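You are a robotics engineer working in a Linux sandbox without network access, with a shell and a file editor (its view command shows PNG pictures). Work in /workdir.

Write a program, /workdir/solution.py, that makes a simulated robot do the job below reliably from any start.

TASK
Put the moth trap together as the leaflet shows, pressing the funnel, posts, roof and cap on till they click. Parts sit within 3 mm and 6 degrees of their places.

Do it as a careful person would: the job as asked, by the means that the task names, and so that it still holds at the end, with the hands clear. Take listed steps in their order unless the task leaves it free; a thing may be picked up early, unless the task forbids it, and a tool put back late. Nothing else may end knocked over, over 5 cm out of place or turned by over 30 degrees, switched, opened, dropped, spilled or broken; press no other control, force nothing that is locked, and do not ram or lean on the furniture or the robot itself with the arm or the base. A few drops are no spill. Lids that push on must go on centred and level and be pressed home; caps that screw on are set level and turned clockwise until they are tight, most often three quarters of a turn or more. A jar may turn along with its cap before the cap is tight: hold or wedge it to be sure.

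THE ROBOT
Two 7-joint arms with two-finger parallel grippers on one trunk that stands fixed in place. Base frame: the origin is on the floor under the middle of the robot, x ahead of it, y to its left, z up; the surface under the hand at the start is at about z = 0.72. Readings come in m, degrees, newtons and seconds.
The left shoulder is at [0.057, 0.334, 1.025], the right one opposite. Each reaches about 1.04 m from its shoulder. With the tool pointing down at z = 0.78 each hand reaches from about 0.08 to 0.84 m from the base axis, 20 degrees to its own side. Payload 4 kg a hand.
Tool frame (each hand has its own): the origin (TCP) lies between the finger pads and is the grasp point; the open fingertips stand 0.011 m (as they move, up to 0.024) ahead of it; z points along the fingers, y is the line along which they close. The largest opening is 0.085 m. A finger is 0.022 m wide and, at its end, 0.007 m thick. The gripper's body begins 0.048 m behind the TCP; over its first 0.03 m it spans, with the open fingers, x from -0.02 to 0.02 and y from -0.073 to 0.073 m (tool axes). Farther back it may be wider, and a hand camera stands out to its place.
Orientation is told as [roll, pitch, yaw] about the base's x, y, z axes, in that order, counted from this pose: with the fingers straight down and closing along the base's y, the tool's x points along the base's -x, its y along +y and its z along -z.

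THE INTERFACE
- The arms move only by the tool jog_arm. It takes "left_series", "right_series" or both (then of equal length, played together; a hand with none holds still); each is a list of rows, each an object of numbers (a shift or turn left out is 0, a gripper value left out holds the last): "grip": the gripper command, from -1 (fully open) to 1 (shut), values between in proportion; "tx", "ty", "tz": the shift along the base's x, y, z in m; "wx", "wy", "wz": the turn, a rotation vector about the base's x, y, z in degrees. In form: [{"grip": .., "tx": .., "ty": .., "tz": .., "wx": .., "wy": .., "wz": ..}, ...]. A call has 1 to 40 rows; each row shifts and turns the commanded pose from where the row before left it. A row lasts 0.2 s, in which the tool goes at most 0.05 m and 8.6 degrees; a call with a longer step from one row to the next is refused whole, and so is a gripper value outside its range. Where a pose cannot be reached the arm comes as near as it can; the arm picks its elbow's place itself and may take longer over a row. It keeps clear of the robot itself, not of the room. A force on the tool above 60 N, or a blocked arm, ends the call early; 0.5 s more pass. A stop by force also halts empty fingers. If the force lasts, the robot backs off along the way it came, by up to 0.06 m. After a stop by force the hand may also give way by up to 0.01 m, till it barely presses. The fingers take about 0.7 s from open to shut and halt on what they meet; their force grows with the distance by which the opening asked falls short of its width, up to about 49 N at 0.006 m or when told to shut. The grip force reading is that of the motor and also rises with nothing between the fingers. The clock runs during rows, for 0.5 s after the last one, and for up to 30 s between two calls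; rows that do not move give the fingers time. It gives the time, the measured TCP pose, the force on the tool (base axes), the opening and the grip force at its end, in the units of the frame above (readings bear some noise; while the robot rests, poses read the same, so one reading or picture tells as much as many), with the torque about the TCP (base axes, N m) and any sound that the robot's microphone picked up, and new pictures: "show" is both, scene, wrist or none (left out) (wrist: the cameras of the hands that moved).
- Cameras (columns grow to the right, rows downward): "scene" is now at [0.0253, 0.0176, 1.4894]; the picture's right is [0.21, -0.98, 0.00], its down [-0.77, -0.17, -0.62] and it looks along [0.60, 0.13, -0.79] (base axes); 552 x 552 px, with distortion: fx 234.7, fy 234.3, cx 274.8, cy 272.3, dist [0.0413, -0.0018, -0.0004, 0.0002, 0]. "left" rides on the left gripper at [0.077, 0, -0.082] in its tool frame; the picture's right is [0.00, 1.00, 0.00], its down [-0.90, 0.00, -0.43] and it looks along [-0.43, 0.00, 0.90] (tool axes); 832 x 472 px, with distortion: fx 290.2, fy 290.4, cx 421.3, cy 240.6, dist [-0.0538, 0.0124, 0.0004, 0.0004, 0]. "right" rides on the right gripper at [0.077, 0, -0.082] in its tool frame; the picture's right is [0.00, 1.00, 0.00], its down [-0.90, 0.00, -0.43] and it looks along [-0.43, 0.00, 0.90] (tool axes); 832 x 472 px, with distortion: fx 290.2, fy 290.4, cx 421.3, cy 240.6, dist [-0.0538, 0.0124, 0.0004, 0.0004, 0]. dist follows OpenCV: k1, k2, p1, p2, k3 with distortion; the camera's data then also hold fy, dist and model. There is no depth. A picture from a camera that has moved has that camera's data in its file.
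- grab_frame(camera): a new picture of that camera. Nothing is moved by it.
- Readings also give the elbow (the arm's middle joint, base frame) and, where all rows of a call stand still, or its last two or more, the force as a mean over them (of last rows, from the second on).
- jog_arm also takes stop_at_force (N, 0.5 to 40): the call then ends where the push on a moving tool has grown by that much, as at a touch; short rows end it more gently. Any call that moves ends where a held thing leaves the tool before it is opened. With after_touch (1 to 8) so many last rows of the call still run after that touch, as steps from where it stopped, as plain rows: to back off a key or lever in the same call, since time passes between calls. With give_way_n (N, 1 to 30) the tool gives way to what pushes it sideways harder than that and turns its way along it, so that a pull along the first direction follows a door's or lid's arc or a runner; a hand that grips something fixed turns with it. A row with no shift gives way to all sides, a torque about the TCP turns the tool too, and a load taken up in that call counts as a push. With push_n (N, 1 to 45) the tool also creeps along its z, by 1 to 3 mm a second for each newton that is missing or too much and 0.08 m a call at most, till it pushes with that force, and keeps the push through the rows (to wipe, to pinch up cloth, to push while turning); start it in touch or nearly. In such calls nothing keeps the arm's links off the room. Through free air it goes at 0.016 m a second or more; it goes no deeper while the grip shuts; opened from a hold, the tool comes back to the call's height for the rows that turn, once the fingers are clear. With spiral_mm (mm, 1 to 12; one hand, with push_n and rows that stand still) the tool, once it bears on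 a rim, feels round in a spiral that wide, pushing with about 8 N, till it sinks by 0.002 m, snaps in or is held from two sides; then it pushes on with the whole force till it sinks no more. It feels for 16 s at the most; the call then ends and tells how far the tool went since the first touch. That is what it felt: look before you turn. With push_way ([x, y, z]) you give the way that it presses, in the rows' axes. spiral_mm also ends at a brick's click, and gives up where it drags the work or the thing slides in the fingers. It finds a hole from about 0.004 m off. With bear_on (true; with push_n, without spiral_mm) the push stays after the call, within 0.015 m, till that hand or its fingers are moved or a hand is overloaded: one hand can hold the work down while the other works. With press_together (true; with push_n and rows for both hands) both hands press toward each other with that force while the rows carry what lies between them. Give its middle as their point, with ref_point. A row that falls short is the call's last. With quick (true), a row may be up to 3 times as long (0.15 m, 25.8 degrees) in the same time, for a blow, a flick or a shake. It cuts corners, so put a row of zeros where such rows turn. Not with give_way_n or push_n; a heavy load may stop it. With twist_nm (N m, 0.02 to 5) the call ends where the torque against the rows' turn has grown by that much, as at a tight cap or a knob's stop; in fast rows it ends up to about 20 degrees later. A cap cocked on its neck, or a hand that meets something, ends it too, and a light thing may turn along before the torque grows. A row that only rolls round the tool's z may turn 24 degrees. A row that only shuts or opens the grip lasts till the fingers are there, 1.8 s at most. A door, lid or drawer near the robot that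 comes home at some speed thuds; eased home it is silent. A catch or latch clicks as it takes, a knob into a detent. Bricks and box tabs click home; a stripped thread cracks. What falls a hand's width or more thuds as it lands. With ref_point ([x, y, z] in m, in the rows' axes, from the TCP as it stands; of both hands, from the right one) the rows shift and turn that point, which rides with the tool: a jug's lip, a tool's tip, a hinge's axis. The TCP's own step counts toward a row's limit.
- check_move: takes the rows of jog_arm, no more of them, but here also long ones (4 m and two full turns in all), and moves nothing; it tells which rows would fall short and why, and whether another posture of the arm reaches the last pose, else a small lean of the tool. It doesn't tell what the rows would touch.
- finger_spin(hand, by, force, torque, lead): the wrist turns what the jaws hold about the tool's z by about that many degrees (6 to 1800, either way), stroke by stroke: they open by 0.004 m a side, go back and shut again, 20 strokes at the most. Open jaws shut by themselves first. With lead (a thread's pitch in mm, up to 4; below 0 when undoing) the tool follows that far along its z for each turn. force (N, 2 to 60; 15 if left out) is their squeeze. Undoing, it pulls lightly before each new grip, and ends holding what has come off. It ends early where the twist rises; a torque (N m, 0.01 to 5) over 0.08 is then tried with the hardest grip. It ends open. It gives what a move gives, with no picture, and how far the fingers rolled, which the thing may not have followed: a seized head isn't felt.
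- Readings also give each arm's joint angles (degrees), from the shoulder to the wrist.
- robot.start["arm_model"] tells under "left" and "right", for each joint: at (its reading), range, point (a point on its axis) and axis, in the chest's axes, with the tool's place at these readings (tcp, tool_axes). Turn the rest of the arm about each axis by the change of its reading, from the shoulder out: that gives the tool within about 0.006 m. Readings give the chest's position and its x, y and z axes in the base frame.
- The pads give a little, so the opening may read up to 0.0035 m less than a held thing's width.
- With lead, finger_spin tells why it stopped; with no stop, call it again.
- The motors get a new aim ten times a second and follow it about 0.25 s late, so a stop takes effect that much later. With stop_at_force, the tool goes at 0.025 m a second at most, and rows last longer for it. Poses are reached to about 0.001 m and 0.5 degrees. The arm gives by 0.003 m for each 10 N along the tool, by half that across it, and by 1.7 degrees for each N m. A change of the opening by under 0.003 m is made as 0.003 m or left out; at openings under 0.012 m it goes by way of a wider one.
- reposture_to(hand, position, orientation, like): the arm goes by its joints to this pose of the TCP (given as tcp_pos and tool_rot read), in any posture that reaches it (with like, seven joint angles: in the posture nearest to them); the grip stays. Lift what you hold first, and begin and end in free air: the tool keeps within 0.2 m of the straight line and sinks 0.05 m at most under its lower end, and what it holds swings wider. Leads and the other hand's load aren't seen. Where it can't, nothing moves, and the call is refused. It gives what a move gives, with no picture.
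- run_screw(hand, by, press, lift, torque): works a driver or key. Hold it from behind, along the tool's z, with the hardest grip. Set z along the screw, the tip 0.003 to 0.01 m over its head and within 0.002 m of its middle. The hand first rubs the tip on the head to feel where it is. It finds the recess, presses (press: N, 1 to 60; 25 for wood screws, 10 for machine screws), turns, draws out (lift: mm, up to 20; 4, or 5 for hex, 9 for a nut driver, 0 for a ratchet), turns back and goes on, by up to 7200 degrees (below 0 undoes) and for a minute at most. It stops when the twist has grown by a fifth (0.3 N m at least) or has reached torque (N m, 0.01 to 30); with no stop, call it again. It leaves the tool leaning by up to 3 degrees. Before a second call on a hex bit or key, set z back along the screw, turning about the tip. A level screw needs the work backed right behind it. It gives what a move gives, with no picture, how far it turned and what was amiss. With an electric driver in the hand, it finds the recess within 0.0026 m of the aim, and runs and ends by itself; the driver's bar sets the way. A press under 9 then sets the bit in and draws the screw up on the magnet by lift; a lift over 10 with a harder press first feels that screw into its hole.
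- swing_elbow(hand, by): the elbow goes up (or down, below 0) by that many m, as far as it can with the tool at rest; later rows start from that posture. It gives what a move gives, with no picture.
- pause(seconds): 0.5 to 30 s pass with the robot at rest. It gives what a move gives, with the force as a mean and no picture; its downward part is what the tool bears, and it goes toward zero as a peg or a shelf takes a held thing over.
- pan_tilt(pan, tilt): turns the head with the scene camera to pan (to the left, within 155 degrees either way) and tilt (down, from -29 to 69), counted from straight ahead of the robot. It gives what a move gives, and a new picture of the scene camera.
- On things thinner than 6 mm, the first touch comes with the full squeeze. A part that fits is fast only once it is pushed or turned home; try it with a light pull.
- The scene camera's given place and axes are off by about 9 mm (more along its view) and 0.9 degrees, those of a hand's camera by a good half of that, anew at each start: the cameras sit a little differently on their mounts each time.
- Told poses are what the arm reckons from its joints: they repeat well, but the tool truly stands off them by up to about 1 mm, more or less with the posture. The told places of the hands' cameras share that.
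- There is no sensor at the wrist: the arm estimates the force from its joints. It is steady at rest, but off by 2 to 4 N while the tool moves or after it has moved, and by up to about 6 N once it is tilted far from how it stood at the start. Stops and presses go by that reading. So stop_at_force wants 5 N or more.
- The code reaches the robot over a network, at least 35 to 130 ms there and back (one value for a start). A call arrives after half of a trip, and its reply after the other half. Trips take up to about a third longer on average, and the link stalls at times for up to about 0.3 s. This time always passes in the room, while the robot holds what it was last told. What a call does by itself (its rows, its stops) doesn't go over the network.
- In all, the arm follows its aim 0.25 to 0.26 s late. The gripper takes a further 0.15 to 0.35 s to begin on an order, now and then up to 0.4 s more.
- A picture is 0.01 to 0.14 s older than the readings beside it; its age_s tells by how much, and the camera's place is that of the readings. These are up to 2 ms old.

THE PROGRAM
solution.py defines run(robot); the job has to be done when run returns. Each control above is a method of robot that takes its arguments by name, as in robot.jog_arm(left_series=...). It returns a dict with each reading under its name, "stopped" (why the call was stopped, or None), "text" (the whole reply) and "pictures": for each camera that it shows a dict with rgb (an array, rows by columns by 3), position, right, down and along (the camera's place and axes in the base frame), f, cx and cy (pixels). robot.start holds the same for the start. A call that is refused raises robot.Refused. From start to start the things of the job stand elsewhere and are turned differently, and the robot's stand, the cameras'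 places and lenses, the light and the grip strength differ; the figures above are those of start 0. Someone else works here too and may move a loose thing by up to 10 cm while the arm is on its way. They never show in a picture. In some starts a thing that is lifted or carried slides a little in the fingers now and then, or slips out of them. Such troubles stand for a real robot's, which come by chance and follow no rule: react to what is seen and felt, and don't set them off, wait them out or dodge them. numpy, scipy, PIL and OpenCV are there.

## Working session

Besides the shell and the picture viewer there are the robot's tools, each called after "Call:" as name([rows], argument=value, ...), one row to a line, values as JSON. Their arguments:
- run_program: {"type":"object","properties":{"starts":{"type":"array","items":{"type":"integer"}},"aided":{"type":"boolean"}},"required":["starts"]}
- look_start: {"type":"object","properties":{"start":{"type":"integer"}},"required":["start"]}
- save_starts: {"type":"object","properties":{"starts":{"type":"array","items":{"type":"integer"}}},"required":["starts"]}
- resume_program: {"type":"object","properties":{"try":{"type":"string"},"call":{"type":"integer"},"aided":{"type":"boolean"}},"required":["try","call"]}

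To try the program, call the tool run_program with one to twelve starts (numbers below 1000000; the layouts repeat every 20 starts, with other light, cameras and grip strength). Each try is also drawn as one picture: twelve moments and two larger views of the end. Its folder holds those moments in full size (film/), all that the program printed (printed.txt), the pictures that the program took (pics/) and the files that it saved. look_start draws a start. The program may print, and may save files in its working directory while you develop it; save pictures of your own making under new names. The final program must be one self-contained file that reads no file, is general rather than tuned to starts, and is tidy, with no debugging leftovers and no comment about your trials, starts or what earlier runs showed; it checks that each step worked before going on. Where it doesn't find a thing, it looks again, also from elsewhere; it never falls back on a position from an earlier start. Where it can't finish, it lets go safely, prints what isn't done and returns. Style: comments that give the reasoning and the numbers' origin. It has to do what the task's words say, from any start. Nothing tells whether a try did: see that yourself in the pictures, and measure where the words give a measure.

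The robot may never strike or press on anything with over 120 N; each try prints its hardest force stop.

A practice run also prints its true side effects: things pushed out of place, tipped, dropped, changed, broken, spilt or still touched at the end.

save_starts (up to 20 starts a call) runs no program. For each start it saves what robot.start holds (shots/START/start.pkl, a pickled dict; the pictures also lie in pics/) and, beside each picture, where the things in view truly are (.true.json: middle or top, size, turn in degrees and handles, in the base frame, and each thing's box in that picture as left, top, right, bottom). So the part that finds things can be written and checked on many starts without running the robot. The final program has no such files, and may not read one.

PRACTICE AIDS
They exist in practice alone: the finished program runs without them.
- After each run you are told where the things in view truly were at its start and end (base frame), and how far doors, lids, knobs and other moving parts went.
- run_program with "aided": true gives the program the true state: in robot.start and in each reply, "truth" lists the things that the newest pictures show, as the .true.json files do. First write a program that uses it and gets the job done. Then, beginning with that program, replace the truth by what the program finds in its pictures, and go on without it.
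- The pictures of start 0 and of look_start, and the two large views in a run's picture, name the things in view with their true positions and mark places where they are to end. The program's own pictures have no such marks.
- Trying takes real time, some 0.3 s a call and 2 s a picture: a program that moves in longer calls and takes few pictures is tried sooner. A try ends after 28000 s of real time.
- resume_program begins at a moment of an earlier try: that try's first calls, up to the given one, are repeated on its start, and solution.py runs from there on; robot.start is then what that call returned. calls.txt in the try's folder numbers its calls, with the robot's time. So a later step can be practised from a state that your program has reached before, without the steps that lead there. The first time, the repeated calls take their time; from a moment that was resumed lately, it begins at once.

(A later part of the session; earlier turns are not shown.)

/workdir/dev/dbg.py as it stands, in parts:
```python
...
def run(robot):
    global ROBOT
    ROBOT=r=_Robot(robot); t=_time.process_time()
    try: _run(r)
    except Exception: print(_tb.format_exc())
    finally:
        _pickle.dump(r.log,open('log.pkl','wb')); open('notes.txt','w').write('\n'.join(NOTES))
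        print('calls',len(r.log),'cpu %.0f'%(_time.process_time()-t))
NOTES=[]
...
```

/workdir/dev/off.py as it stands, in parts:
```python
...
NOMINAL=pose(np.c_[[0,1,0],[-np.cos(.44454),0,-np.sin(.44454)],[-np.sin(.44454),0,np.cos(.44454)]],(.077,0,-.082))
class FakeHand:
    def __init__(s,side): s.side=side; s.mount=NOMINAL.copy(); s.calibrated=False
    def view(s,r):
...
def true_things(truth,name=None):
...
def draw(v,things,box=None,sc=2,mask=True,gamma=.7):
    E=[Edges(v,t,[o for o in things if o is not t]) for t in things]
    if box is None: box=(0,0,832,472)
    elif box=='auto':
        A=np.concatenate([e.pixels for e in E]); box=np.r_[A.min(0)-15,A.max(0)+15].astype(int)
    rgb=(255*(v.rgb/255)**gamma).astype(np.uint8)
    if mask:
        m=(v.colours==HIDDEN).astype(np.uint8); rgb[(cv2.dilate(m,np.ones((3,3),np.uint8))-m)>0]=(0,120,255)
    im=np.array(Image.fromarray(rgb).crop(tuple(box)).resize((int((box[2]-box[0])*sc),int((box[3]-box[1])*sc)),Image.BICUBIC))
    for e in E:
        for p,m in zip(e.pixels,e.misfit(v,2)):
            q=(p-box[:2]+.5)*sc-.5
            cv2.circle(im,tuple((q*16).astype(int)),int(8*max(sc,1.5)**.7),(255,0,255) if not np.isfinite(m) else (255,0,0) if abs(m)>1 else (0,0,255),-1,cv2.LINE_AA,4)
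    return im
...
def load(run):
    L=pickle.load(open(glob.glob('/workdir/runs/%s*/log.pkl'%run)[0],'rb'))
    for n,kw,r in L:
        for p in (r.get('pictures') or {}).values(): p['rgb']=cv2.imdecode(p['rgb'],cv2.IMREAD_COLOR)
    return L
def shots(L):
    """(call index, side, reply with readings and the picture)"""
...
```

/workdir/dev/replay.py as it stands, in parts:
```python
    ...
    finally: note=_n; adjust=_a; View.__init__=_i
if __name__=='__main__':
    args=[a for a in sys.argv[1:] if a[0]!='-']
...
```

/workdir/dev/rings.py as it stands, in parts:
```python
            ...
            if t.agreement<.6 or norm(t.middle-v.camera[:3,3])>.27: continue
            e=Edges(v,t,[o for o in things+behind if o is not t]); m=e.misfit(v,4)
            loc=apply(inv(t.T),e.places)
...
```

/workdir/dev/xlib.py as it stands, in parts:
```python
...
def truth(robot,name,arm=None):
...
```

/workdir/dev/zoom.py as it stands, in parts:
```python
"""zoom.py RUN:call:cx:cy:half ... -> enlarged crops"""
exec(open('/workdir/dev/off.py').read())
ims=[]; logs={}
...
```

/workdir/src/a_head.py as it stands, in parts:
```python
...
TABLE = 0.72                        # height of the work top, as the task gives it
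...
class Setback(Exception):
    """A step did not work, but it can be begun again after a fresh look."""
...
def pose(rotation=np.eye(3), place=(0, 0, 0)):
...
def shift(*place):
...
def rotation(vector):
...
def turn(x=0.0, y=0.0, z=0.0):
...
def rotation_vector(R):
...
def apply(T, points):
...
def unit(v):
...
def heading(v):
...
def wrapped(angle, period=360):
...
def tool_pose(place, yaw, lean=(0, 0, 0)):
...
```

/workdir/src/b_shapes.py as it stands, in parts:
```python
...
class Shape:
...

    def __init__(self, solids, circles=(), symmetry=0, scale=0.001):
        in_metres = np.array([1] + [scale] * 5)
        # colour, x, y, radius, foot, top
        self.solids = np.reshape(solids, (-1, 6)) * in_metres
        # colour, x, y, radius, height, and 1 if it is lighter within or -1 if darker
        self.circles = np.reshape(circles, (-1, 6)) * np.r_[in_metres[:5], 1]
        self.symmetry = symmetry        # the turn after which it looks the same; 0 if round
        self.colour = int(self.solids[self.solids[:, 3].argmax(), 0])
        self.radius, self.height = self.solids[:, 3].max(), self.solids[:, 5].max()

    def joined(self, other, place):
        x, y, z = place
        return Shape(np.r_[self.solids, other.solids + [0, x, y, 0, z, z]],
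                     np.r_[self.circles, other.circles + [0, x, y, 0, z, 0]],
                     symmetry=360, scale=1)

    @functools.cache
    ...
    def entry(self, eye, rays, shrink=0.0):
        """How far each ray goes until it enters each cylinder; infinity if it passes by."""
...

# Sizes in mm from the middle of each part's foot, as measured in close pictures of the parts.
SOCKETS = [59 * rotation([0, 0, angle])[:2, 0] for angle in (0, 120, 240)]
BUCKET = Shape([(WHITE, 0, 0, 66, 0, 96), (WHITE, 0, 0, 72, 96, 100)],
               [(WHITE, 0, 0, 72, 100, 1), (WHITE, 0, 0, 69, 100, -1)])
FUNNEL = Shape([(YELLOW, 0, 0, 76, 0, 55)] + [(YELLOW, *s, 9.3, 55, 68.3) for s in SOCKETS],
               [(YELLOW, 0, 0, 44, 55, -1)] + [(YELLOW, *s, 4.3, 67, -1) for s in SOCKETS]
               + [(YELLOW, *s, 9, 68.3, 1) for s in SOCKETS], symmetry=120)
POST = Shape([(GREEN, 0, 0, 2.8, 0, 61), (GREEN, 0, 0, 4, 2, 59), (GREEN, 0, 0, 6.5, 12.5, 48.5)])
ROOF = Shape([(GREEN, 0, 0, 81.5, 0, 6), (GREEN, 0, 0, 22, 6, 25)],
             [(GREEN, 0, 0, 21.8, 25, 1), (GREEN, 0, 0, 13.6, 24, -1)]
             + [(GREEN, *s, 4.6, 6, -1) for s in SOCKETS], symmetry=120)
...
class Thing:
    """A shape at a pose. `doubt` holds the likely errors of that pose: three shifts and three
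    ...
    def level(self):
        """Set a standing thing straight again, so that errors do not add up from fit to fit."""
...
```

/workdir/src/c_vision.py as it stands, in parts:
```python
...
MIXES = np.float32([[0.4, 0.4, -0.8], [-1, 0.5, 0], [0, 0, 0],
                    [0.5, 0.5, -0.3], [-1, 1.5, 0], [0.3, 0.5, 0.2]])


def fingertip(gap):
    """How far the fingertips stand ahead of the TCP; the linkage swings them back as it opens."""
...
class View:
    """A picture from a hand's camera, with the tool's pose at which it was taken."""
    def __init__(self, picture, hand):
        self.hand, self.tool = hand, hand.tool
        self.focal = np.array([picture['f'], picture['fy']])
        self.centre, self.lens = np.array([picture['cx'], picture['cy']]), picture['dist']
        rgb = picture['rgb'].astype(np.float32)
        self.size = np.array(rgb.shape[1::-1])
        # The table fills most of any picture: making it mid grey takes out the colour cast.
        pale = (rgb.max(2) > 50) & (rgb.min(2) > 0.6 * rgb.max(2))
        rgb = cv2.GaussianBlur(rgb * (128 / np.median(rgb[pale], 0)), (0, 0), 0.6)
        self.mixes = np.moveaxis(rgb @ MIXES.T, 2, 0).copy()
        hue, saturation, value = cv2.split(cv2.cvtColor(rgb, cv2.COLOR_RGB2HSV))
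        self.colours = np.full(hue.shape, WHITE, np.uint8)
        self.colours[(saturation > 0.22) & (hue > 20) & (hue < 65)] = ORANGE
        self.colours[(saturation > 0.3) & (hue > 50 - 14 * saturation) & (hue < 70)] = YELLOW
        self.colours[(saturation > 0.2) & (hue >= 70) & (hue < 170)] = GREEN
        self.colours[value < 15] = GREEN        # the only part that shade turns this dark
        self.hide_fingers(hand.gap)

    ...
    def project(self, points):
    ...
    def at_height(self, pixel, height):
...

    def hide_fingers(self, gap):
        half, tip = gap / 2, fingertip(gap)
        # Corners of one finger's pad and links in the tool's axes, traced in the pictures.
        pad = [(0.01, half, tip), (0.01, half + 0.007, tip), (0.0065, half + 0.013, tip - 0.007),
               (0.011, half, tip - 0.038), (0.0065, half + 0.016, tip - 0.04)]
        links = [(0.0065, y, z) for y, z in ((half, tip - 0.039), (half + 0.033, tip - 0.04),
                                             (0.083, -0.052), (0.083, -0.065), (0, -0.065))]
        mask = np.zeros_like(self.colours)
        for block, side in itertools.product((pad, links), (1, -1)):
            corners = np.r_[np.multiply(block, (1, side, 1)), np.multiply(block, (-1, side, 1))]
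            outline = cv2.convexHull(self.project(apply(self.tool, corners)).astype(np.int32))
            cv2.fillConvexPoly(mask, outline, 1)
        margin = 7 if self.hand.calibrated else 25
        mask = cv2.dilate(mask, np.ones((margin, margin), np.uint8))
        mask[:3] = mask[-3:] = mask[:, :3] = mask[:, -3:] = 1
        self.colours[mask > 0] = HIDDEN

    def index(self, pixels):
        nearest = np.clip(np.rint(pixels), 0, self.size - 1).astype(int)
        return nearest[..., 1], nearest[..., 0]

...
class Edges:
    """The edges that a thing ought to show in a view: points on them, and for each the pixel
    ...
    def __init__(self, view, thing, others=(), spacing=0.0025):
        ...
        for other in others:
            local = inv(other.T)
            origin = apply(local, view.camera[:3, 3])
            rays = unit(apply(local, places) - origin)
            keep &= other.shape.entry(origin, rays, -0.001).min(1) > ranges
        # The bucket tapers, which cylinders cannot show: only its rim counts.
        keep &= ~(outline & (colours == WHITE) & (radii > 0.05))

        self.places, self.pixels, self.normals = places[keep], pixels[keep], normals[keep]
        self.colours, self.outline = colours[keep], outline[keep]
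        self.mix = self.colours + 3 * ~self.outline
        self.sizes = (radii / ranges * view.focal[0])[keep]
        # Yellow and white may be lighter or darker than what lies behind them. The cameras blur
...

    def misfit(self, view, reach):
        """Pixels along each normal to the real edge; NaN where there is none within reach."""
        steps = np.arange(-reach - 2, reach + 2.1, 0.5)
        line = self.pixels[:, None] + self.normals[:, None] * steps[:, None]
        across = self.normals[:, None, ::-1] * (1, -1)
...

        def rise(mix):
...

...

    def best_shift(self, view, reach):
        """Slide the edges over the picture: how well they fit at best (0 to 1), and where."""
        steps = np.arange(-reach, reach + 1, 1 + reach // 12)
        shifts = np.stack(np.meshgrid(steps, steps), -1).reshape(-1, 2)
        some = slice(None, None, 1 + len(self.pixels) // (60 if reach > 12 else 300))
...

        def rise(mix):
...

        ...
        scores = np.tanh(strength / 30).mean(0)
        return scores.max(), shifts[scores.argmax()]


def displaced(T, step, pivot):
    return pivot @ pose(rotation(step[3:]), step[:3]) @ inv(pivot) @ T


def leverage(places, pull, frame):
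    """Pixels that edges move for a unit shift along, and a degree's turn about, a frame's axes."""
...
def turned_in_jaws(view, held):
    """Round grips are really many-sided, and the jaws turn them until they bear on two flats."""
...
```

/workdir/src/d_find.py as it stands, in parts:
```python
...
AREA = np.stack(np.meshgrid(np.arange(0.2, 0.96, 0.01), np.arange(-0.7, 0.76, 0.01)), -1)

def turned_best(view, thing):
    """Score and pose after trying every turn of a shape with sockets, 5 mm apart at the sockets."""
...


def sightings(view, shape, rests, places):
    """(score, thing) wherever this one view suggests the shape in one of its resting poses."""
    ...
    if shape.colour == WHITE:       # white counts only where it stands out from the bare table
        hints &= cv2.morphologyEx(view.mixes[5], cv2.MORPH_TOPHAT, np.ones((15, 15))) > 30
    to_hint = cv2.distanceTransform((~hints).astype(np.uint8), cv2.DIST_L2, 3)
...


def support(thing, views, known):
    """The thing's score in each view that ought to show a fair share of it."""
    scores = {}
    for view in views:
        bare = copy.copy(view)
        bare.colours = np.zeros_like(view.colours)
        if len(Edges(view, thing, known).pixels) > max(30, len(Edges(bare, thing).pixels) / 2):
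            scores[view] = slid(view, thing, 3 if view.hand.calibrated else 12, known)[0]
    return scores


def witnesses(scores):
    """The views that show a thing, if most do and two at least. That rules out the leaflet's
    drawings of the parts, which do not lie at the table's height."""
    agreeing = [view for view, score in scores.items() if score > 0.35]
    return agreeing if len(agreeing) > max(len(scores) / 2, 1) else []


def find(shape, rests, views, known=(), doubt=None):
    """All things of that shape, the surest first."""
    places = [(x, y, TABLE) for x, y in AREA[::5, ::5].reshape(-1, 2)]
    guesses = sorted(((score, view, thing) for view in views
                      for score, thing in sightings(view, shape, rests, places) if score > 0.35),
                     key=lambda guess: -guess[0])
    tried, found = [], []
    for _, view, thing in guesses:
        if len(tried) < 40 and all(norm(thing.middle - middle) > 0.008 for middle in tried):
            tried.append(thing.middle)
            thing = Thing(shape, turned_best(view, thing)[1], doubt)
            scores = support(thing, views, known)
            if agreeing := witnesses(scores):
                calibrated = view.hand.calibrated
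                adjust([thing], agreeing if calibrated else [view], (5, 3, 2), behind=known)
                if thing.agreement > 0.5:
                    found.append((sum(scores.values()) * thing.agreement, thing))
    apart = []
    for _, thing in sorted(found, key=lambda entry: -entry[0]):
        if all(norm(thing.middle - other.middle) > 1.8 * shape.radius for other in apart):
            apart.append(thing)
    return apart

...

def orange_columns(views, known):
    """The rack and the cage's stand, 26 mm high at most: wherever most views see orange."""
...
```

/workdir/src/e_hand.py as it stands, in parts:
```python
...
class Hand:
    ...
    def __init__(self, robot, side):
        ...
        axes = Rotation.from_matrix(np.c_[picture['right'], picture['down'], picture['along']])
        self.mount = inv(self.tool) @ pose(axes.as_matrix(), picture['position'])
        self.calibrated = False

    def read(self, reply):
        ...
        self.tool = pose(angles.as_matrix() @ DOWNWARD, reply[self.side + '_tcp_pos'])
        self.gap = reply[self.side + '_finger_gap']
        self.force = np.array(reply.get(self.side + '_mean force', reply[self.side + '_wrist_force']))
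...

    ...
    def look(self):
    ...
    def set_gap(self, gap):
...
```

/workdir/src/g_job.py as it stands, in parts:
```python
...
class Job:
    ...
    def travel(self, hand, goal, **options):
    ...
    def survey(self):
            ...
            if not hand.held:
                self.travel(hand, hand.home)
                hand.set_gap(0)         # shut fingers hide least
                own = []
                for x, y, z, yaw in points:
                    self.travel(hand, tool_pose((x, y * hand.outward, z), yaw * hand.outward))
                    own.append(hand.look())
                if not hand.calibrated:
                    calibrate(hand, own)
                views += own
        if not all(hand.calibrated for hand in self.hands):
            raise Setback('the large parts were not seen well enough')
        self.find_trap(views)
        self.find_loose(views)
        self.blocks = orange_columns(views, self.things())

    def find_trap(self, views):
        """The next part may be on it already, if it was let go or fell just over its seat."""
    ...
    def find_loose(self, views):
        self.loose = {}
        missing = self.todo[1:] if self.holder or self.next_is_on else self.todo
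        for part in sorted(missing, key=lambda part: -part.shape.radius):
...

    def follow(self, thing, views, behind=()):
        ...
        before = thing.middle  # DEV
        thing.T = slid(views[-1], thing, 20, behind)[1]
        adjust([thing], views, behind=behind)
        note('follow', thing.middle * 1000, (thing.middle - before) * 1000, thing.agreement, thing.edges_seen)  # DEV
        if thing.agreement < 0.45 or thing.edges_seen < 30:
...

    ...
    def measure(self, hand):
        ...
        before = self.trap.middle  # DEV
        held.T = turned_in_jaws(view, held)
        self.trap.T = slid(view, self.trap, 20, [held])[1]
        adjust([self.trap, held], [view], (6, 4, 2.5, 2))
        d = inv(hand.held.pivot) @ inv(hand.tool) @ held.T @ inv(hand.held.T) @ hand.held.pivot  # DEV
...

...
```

View /workdir/pics/m.png

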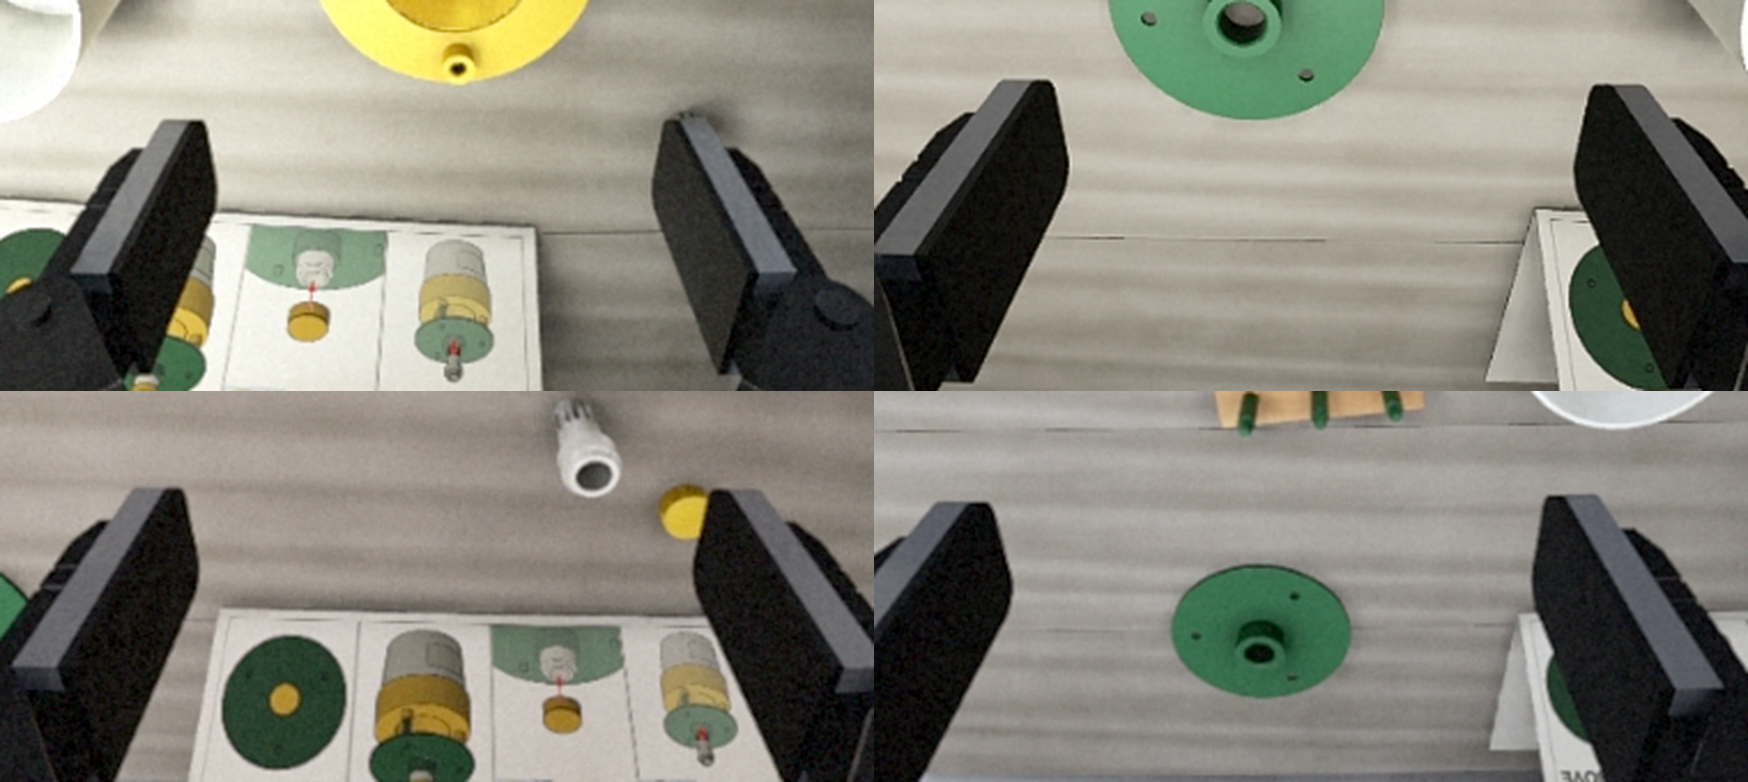

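```bash
cd /workdir && python - <<'EOF'
def sub(path,a,b,n=1):
    s=open(path).read(); assert s.count(a)>=1,(path,a); open(path,'w').write(s.replace(a,b,n))
p='src/c_vision.py'
sub(p,"self.hand, self.tool = hand, hand.tool","self.hand, self.tool, self.gap = hand, hand.tool, hand.gap")
sub(p,"self.hide_fingers(hand.gap)","self.hide_fingers()")
sub(p,'''    def hide_fingers(self, gap):
        half, tip = gap / 2, fingertip(gap)
''','''    def hide_fingers(self):
        half, tip = self.gap / 2, fingertip(self.gap)
''')
sub(p,'''        margin = 7 if self.hand.calibrated else 25
        mask = cv2.dilate(mask, np.ones((margin, margin), np.uint8))
''','''        mask = cv2.dilate(mask, np.ones((5, 5), np.uint8))
''')
sub(p,'''    def index(self, pixels):''','''    def with_nothing_hidden(self):
        bare = copy.copy(self)
        bare.colours = np.zeros_like(self.colours)
        return bare

    def index(self, pixels):''')
sub(p,'''        self.places, self.pixels, self.normals = places[keep], pixels[keep], normals[keep]
''','''        self.view = view
        self.places, self.pixels, self.normals = places[keep], pixels[keep], normals[keep]
''')
sub(p,'''    def misfit(self, view, reach):
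        """Pixels along each normal to the real edge; NaN where there is none within reach."""
        steps = np.arange(-reach - 2, reach + 2.1, 0.5)
''','''    def misfit(self, reach):
        """Pixels along each normal to the real edge; NaN where there is none within reach."""
        view, steps = self.view, np.arange(-reach - 2, reach + 2.1, 0.5)
''')
sub(p,'''    def best_shift(self, view, reach):
        """Slide the edges over the picture: how well they fit at best (0 to 1), and where."""
        steps = np.arange(-reach, reach + 1, 1 + reach // 12)
''','''    def best_shift(self, reach):
        """Slide the edges over the picture: how well they fit at best (0 to 1), and where."""
        if len(self.pixels) < 15:
            return 0.0, np.zeros(2)
        view, steps = self.view, np.arange(-reach, reach + 1, 1 + reach // 12)
''')
s=open(p).read()
a=s.index('def displaced')
s=s[:a]+'''    def leverage(self, frame):
        """Pixels that they move for a unit shift along, and a degree's turn about, a frame's axes."""
        pull = np.stack([np.sum((self.view.project(self.places + nudge) - self.pixels) * self.normals, 1)
                         for nudge in np.eye(3) * 1e-5], 1) * 1e5
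        torque = np.radians(np.cross(self.places - frame[:3, 3], pull))
        return np.c_[pull @ frame[:3, :3], torque @ frame[:3, :3]]


class PadEdges(Edges):
    """Three straight edges of each open finger's pad, 22 by 7 mm (task), which are dark against
    the table. They tell where the camera sits relative to the TCP."""

    def __init__(self, view):
        half, tip = view.gap / 2, fingertip(view.gap)
        # Where each edge begins and ends, its number of points, and a way that leads off the pad.
        lines = [((-0.011, half, tip - 0.004), (-0.011, half, tip - 0.034), 20, (-1, 0, 0)),
                 ((-0.008, half, tip), (0.008, half, tip), 12, (0, -1, 0)),
                 ((0.011, half + 0.002, tip), (0.011, half + 0.006, tip), 6, (0, 0, 1))]
        points, along, off = (np.concatenate([np.r_[each, each * (1, -1, 1)] for each in column])
                              for column in zip(*[(np.linspace(a, b, n), np.tile(np.subtract(b, a), (n, 1)),
                                                   np.tile(way, (n, 1))) for a, b, n, way in lines]))
        self.view, self.places = view.with_nothing_hidden(), apply(view.tool, points)
        self.pixels = view.project(self.places)
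        along, off = (view.project(apply(view.tool, points + way * 1e-4)) - self.pixels
                      for way in (along, off))
        normals = unit(along)[:, ::-1] * (1, -1)
        self.normals = normals * np.sign(np.sum(normals * off, 1, keepdims=True))
        self.mix = self.colours = np.full(len(points), BRIGHTNESS)
        self.outline = self.either_way = np.zeros(len(points), bool)
        self.sizes = np.full(len(points), 20)


def displaced(T, step, pivot):
    return pivot @ pose(rotation(step[3:]), step[:3]) @ inv(pivot) @ T


def adjust(things, views, reaches=(4, 2.5, 2), behind=(), hands=()):
    """Move the things, and the given hands' cameras on their mounts, until their edges fit the
    pictures. Each pose is drawn back to where it began as far as its doubt warrants."""
    for thing in things:
        thing.level()
    pivots = [shift(*t.middle) if t.pivot is None else t.pivot for t in things]
    # The unknowns come in sixes. A mount is off by some 5 mm and 0.5 degrees (task). The rest
    # only take up small errors: the arm's from view to view, and the way blur moves an edge.
    slot = {owner: k for k, owner in enumerate([*things, *hands, *views])}
    doubt = np.array([t.doubt for t in things] + [np.repeat([0.005, 0.5], 3)] * len(hands)
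                     + [np.repeat([0.0002, 0.04], 3) * (len(views) > 1)] * len(views)
                     + [np.full(6, 0.3)])
    small, total = slice(-len(views) - 1, None), np.zeros(doubt.shape)
    for reach in reaches:
        seen = [(Edges(view, thing, [t for t in (*things, *behind) if t is not thing]), view, thing)
                for view in views for thing in things]
        seen += [(PadEdges(view), view, None) for view in views if hands and view.gap > 0.08]
        rows, misfits, owners = [], [], []
        for edges, view, thing in seen:
            row = np.zeros((len(edges.pixels), *doubt.shape))
            if thing:
                row[:, slot[thing]] = edges.leverage(pivots[slot[thing]])
                row[:, slot[view]] = -edges.leverage(view.camera)
            if hands:
                row[:, slot[view.hand]] = -edges.leverage(view.camera)
            row[:, -1] = np.eye(6)[edges.mix]
            row *= doubt
            misfits.append(edges.misfit(reach) - np.sum((row * total)[:, small], (1, 2)))
            rows.append(row.reshape(len(row), doubt.size))
            owners.append(np.full(len(row), slot[thing or view.hand]))
        rows, misfits, owners = map(np.concatenate, (rows, misfits, owners))
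        J, e = rows[np.isfinite(misfits)], misfits[np.isfinite(misfits)]
        step = np.zeros(doubt.size)
        for tolerance in np.geomspace(2 * reach, reach / 4, 8):
            # Stray edges lose their weight. Neighbours err alike, so each counts as true to 0.7 px.
            weighted = J.T / (1 + ((e - J @ step) / tolerance) ** 2) / 0.7 ** 2
            step = np.linalg.solve(weighted @ J + np.eye(doubt.size), weighted @ e - total.ravel())
        fits = np.abs(np.nan_to_num(misfits - rows @ step, nan=9)) < 1
        total += step.reshape(-1, 6)
        step = step.reshape(-1, 6) * doubt
        for k, thing in enumerate(things):
            thing.T = displaced(thing.T, step[k], pivots[k])
        for hand in hands:
            hand.mount = displaced(hand.mount, step[slot[hand]], hand.mount)
        for owner in (*things, *hands):
            owner.edges_seen = fits[owners == slot[owner]].sum()
            owner.agreement = owner.edges_seen / max(np.sum(owners == slot[owner]), 1)


def slid(view, thing, reach, others=()):
    """The thing's best score within `reach` pixels, and the level pose that has it."""
    edges = Edges(view, thing, others, spacing=0.004)
    score, offset = edges.best_shift(reach)
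    if score == 0:
        return score, thing.T
    place = edges.places.mean(0)
    return score, shift(*view.at_height(view.project(place) + offset, place[2]) - place) @ thing.T


def turned_best(thing, views, turns, others=()):
    """The pose that fits best of the thing's turns about its pivot or its own axis. A shape with
    sockets has to be searched like this: its rim fits in any turn, and the sockets are small."""
    def score(yaw):
        turned = Thing(thing.shape, displaced(thing.T, (0, 0, 0, 0, 0, yaw), pivot))
        # The turn that it has is kept unless another is clearly better.
        return sum(Edges(view, turned, others).best_shift(1)[0] for view in views) + 0.02 * (yaw == 0)

    pivot = thing.T if thing.pivot is None else thing.pivot
    yaw = max(turns, key=score) if thing.shape.keyed else 0
    return displaced(thing.T, (0, 0, 0, 0, 0, yaw), pivot)


def refit(thing, views, others=()):
    """Fit a thing that is about in its place, whatever its turn."""
    adjust([thing], views, (5, 3), others)
    thing.T = turned_best(thing, views, np.arange(-60, 60, 1.5), others)
    adjust([thing], views, behind=others)

'''
s=s.replace("return scores.max(), shifts[scores.argmax()]\n\n\n    def leverage","return scores.max(), shifts[scores.argmax()]\n\n    def leverage")
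s=s.replace("rise(5)","rise(BRIGHTNESS)").replace("[0.3, 0.5, 0.2]])\n","[0.3, 0.5, 0.2]])\nBRIGHTNESS = 5\n")
open(p,'w').write(s)

p='src/b_shapes.py'
sub(p,"circles=(), symmetry=0, scale","circles=(), keyed=False, scale")
sub(p,"self.symmetry = symmetry        # the turn after which it looks the same; 0 if round","self.keyed = keyed      # whether it has the three sockets or holes that give it a turn")
sub(p,'''z, 0]],
                     symmetry=360, scale=1)''','''z, 0]], keyed=True, scale=1)''')
sub(p,"symmetry=120","keyed=True",2)

p='src/d_find.py'
s=open(p).read()
a=s.index('def turned_best'); b=s.index('def sightings'); s=s[:a]+s[b:]
s=s.replace("view.mixes[5]","view.mixes[BRIGHTNESS]")
a=s.index('def support'); b=s.index('def orange_columns')
s=s[:a]+'''def support(thing, views, known):
    """The thing's score in each view that ought to show a fair share of it."""
    reach = 3 if all(view.hand.calibrated for view in views) else 9
    return {view: slid(view, thing, reach, known)[0] for view in views
            if len(Edges(view, thing, known).pixels)
            > max(30, len(Edges(view.with_nothing_hidden(), thing).pixels) / 2)}


def witnesses(scores):
    """The views that show a thing, if most do and two at least. That rules out the leaflet's
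    drawings of the parts, which do not lie at the table's height."""
    agreeing = [view for view, score in scores.items() if score > 0.35]
    return agreeing if len(agreeing) > max(len(scores) / 2, 1) else []


def find(shape, rests, views, known=(), doubt=None):
    """All things of that shape, the surest first."""
    places = [(x, y, TABLE) for x, y in AREA[::5, ::5].reshape(-1, 2)]
    guesses = sorted(((score, view, thing) for view in views
                      for score, thing in sightings(view, shape, rests, places) if score > 0.35),
                     key=lambda guess: -guess[0])
    tried, found = [], []
    for _, view, thing in guesses:
        if len(tried) < 40 and all(norm(thing.middle - middle) > 0.008 for middle in tried):
            tried.append(thing.middle)
            thing = Thing(shape, thing.T, doubt)
            scores = support(thing, views, known)
            if agreeing := witnesses(scores):
                refit(thing, agreeing if view.hand.calibrated else [view], known)
                if thing.agreement > 0.5:
                    found.append((sum(scores.values()) * thing.agreement, thing))
    apart = []
    for _, thing in sorted(found, key=lambda entry: -entry[0]):
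        if all(norm(thing.middle - other.middle) > 1.8 * shape.radius for other in apart):
            apart.append(thing)
    return apart


def find_pads(view):
    """Shift the camera on its mount, by up to 15 mm, until the open fingers are where it sees them."""
    hand, trials = view.hand, []
    for depth in np.arange(-0.015, 0.016, 0.003):
        hand.mount = hand.told_mount @ shift(0, 0, depth)
        score, offset = PadEdges(view).best_shift(35)
        across = -offset / view.focal * inv(hand.mount)[2, 3]
        trials.append((score, hand.mount @ shift(*across, 0)))
    hand.mount = max(trials, key=lambda trial: trial[0])[1]
    adjust([], [view], (6, 4, 2), hands=[hand])


def calibrate(hands, views):
    """Fit the cameras' mounts to the pads and to the three large parts."""
    things = [thing for shape in (FUNNEL, ROOF, BUCKET)
              for thing in find(shape, [np.eye(4)], views)[:1]]
    adjust(things, views, (10, 6, 4, 3, 2, 2), hands=hands)
    note('calibrate', [round(float(x.agreement), 2) for x in things + hands], *[np.r_[(inv(h.told_mount) @ h.mount)[:3, 3] * 1000, rotation_vector((inv(h.told_mount) @ h.mount)[:3, :3])] for h in hands])  # DEV
    if sum(thing.agreement > 0.7 for thing in things) < 2 or min(hand.agreement for hand in hands) < 0.5:
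        raise Setback('the cameras could not be checked against the parts')
    for hand in hands:
        hand.calibrated = True


'''+s[b:]
open(p,'w').write(s)

p='src/e_hand.py'
sub(p,'''        self.mount = inv(self.tool) @ pose(axes.as_matrix(), picture['position'])
        self.calibrated = False
''','''        self.mount = self.told_mount = inv(self.tool) @ pose(axes.as_matrix(), picture['position'])
        self.calibrated = False
        self.agreement = self.edges_seen = 0    # how well its pads fitted the picture
''')
p='src/g_job.py'
sub(p,'''                self.travel(hand, hand.home)
                hand.set_gap(0)         # shut fingers hide least
                own = []
                for x, y, z, yaw in points:
                    self.travel(hand, tool_pose((x, y * hand.outward, z), yaw * hand.outward))
                    own.append(hand.look())
                if not hand.calibrated:
                    calibrate(hand, own)
                views += own
        if not all(hand.calibrated for hand in self.hands):
            raise Setback('the large parts were not seen well enough')
        self.find_trap(views)
        self.find_loose(views)
        self.blocks = orange_columns(views, self.things())
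''','''                self.travel(hand, hand.home)
                for k, (x, y, z, yaw) in enumerate(points):
                    self.travel(hand, tool_pose((x, y * hand.outward, z), yaw * hand.outward))
                    if k == 0 and not hand.calibrated:
                        hand.set_gap(0.085)
                        find_pads(hand.look())
                    elif hand.gap > 0.003:
                        hand.set_gap(0)         # shut fingers hide least
                    views.append(hand.look())
        if not self.hands[0].calibrated:
            calibrate(self.hands, views)
        self.find_trap(views)
        if not self.holder:
            self.find_loose(views)
            self.blocks = orange_columns(views, self.things())
''')
sub(p,"self.todo[1:] if self.holder or self.next_is_on else","self.todo[1:] if self.next_is_on else")
sub(p,'''        thing.T = slid(views[-1], thing, 20, behind)[1]
        adjust([thing], views, behind=behind)
''','''        thing.T = slid(views[-1], thing, 20, behind)[1]
        refit(thing, views, behind)
''')
sub(p,'''        held.T = turned_in_jaws(view, held)
        self.trap.T = slid(view, self.trap, 20, [held])[1]
''','''        # Round grips are really many-sided, and the jaws turn them until they bear on two flats.
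        held.T = turned_best(held, [view], range(-9, 10))
        self.trap.T = slid(view, self.trap, 20, [held])[1]
        refit(self.trap, [view], [held])
''')
sub('dev/off.py',"e.misfit(v,2)","(e.misfit(2) if 'view' in vars(e) else e.misfit(v,2))")
sub('dev/off.py',"s.mount=NOMINAL.copy();","s.mount=s.told_mount=NOMINAL.copy();")
sub('dev/rings.py',"m=e.misfit(v,4)","m=e.misfit(4)")
EOF
cat > dev/bench.py <<'EOF'
"""bench.py RUN..: first survey of each log through the current sources, against the truth"""
exec(open('/workdir/dev/off.py').read())
from multiprocessing import Pool
def note(*a): pass
def survey(name):
    L=load(name); start=L[0][2]
    class Rb: pass
    Rb.start=start
    job=Job(Rb); S=[]
    for i,s,r in shots(L):
        if S and s=='left' and S[-1][1]=='right' or len([1 for x in S if x[1]==s and x[2][s+'_finger_gap']<.01])>=(4 if len([1 for x in S if x[1]==s])==len([1 for x in S if x[1]==s and x[2][s+'_finger_gap']<.01]) else 3): break
        S.append((i,s,r))
    views=[]; truth={}
    for h in job.hands:
        own=[r for i,s,r in S if s==h.side]
        own=own[1:] if own[0][h.side+'_finger_gap']>.08 else [start]+own
        for k,r in enumerate(own):
            h.read({**r,'stopped':None,'text':''})
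            if k==0: find_pads(View(r['pictures'][h.side],h)); h.pad=h.mount; h.pa=h.agreement
            v=View(r['pictures'][h.side],h); v.rgb=r['pictures'][h.side]['rgb']; views.append(v)
            for t in r.get('truth') or []: truth[(t['name'],tuple(t['centre']))]=t
    return job,views,list(truth.values())
def one(name):
    t0=time.process_time(); job,views,truth=survey(name); out=name+' pads %.2f %.2f'%tuple(h.pa for h in job.hands)
    try: calibrate(job.hands,views); job.find_trap(views); job.find_loose(views)
    except Setback as e: return out+' FAIL '+str(e)
    out+=' -> %.2f %.2f tcp-move %s'%(*[h.agreement for h in job.hands],[((inv(h.mount)-inv(h.pad))[:3,3]*1000).round(1) for h in job.hands])
    T=true_things(truth); errs=[]
    for t in job.things():
        same=[x for x in T if abs(x.shape.radius-t.shape.radius)<1e-4]
        if not same: continue
        x=min(same,key=lambda x:norm(x.middle-t.middle)); d=(t.middle-x.middle)*1000
        errs.append('%.1f%s(%.0f)'%(norm(d[:2]),'/%.1f°'%wrapped(heading(t.T[:,0])-heading(x.T[:,0]),120) if t.shape.keyed else '',t.agreement*100))
    return out+' n=%d '%len(job.things())+' '.join(errs)+' cpu %.0f'%(time.process_time()-t0)
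if __name__=='__main__':
    names=[p.split('/')[-2] for a in sys.argv[1:] for p in sorted(glob.glob('/workdir/runs/%s*/log.pkl'%a))]
    for line in Pool(2).imap(one,names): print(line.replace('array','').replace('_start',':'),flush=True)
EOF
export OMP_NUM_THREADS=1 OPENBLAS_NUM_THREADS=1; python dev/bench.py 014 015 016
```

```text
014:22 pads 0.64 0.80 -> 0.80 0.91 tcp-move [([ 0.2, -1.5, -0.4]), ([ 0.1, -0.1, -0. ])] n=8 0.6(89) 1.3/-0.3°(93) 1.0/-0.4°(90) 1.0(94) 1.3(88) 0.8(82) 0.3(84) 0.8(80) cpu 17
015:21 pads 0.87 0.53 -> 0.91 0.84 tcp-move [([-0.1, -0.1,  0.3]), ([ 0. , -0.1,  0.3])] n=8 0.5(98) 2.2/-0.6°(93) 0.6/-0.4°(95) 0.3(95) 1.1(84) 0.4(80) 0.7(81) 0.7(78) cpu 16
016:40 pads 0.87 0.66 -> 0.84 0.83 tcp-move [([-0. ,  0. ,  0.9]), ([0. , 0.1, 0.2])] n=8 1.1(93) 1.6/0.1°(97) 1.8/0.0°(96) 3.6(96) 2.0(91) 0.9(90) 0.8(89) 0.6(91) cpu 17
016:43 pads 0.74 0.57 -> 0.83 0.84 tcp-move [([-0. ,  0.2,  0.4]), ([ 0. , -0.1,  0.4])] n=8 0.6(98) 0.2/-0.5°(94) 0.2/-0.0°(97) 0.6(91) 0.6(90) 1.1(82) 1.0(87) 0.6(78) cpu 17
016:44 pads 0.86 0.83 -> 0.84 0.84 tcp-move [([-0.1, -0. ,  0.6]), ([-0. , -0.1, -0.3])] n=8 0.4(95) 1.5/-0.0°(94) 0.5/0.4°(97) 1.0(91) 0.9(88) 0.2(98) 0.9(95) 0.5(94) cpu 17
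016:45 pads 0.88 0.70 -> 0.87 0.84 tcp-move [([-0. , -0.1,  0.5]), ([-0. ,  0.1,  0.2])] n=8 0.5(89) 0.5/-0.4°(92) 1.4/0.4°(94) 1.1(95) 1.9(86) 0.6(85) 0.9(84) 0.5(82) cpu 18
016:46 pads 0.66 0.50 -> 0.89 0.87 tcp-move [([ 0.1, -0. ,  0.2]), ([ 0.2, -0.9, -0.2])] n=8 0.7(99) 1.6/0.5°(93) 0.8/-0.4°(96) 1.1(86) 0.7(92) 1.5(93) 1.1(93) 1.2(92) cpu 17
016:47 pads 0.42 0.62 -> 0.83 0.84 tcp-move [([0. , 0. , 0.5]), ([-0. ,  0.1,  0.4])] n=8 0.4(96) 1.2/0.4°(92) 0.2/-0.1°(88) 0.5(96) 1.0(87) 0.5(88) 0.5(82) 0.5(84) cpu 15
016:48 pads 0.78 0.71 -> 0.84 0.89 tcp-move [([-0.1,  0. ,  0.6]), ([0.2, 0. , 0.2])] n=8 0.2(95) 0.9/0.5°(92) 0.7/-0.4°(95) 0.4(96) 0.7(92) 0.4(84) 0.2(77) 0.2(78) cpu 19
016:49 pads 0.80 0.59 -> 0.80 0.84 tcp-move [([-0.2,  0. ,  1. ]), ([-0.1,  0.1,  0.2])] n=8 0.5(93) 0.7/0.1°(95) 0.7/-0.2°(97) 0.6(93) 0.1(87) 1.0(90) 0.2(95) 0.4(91) cpu 17
```

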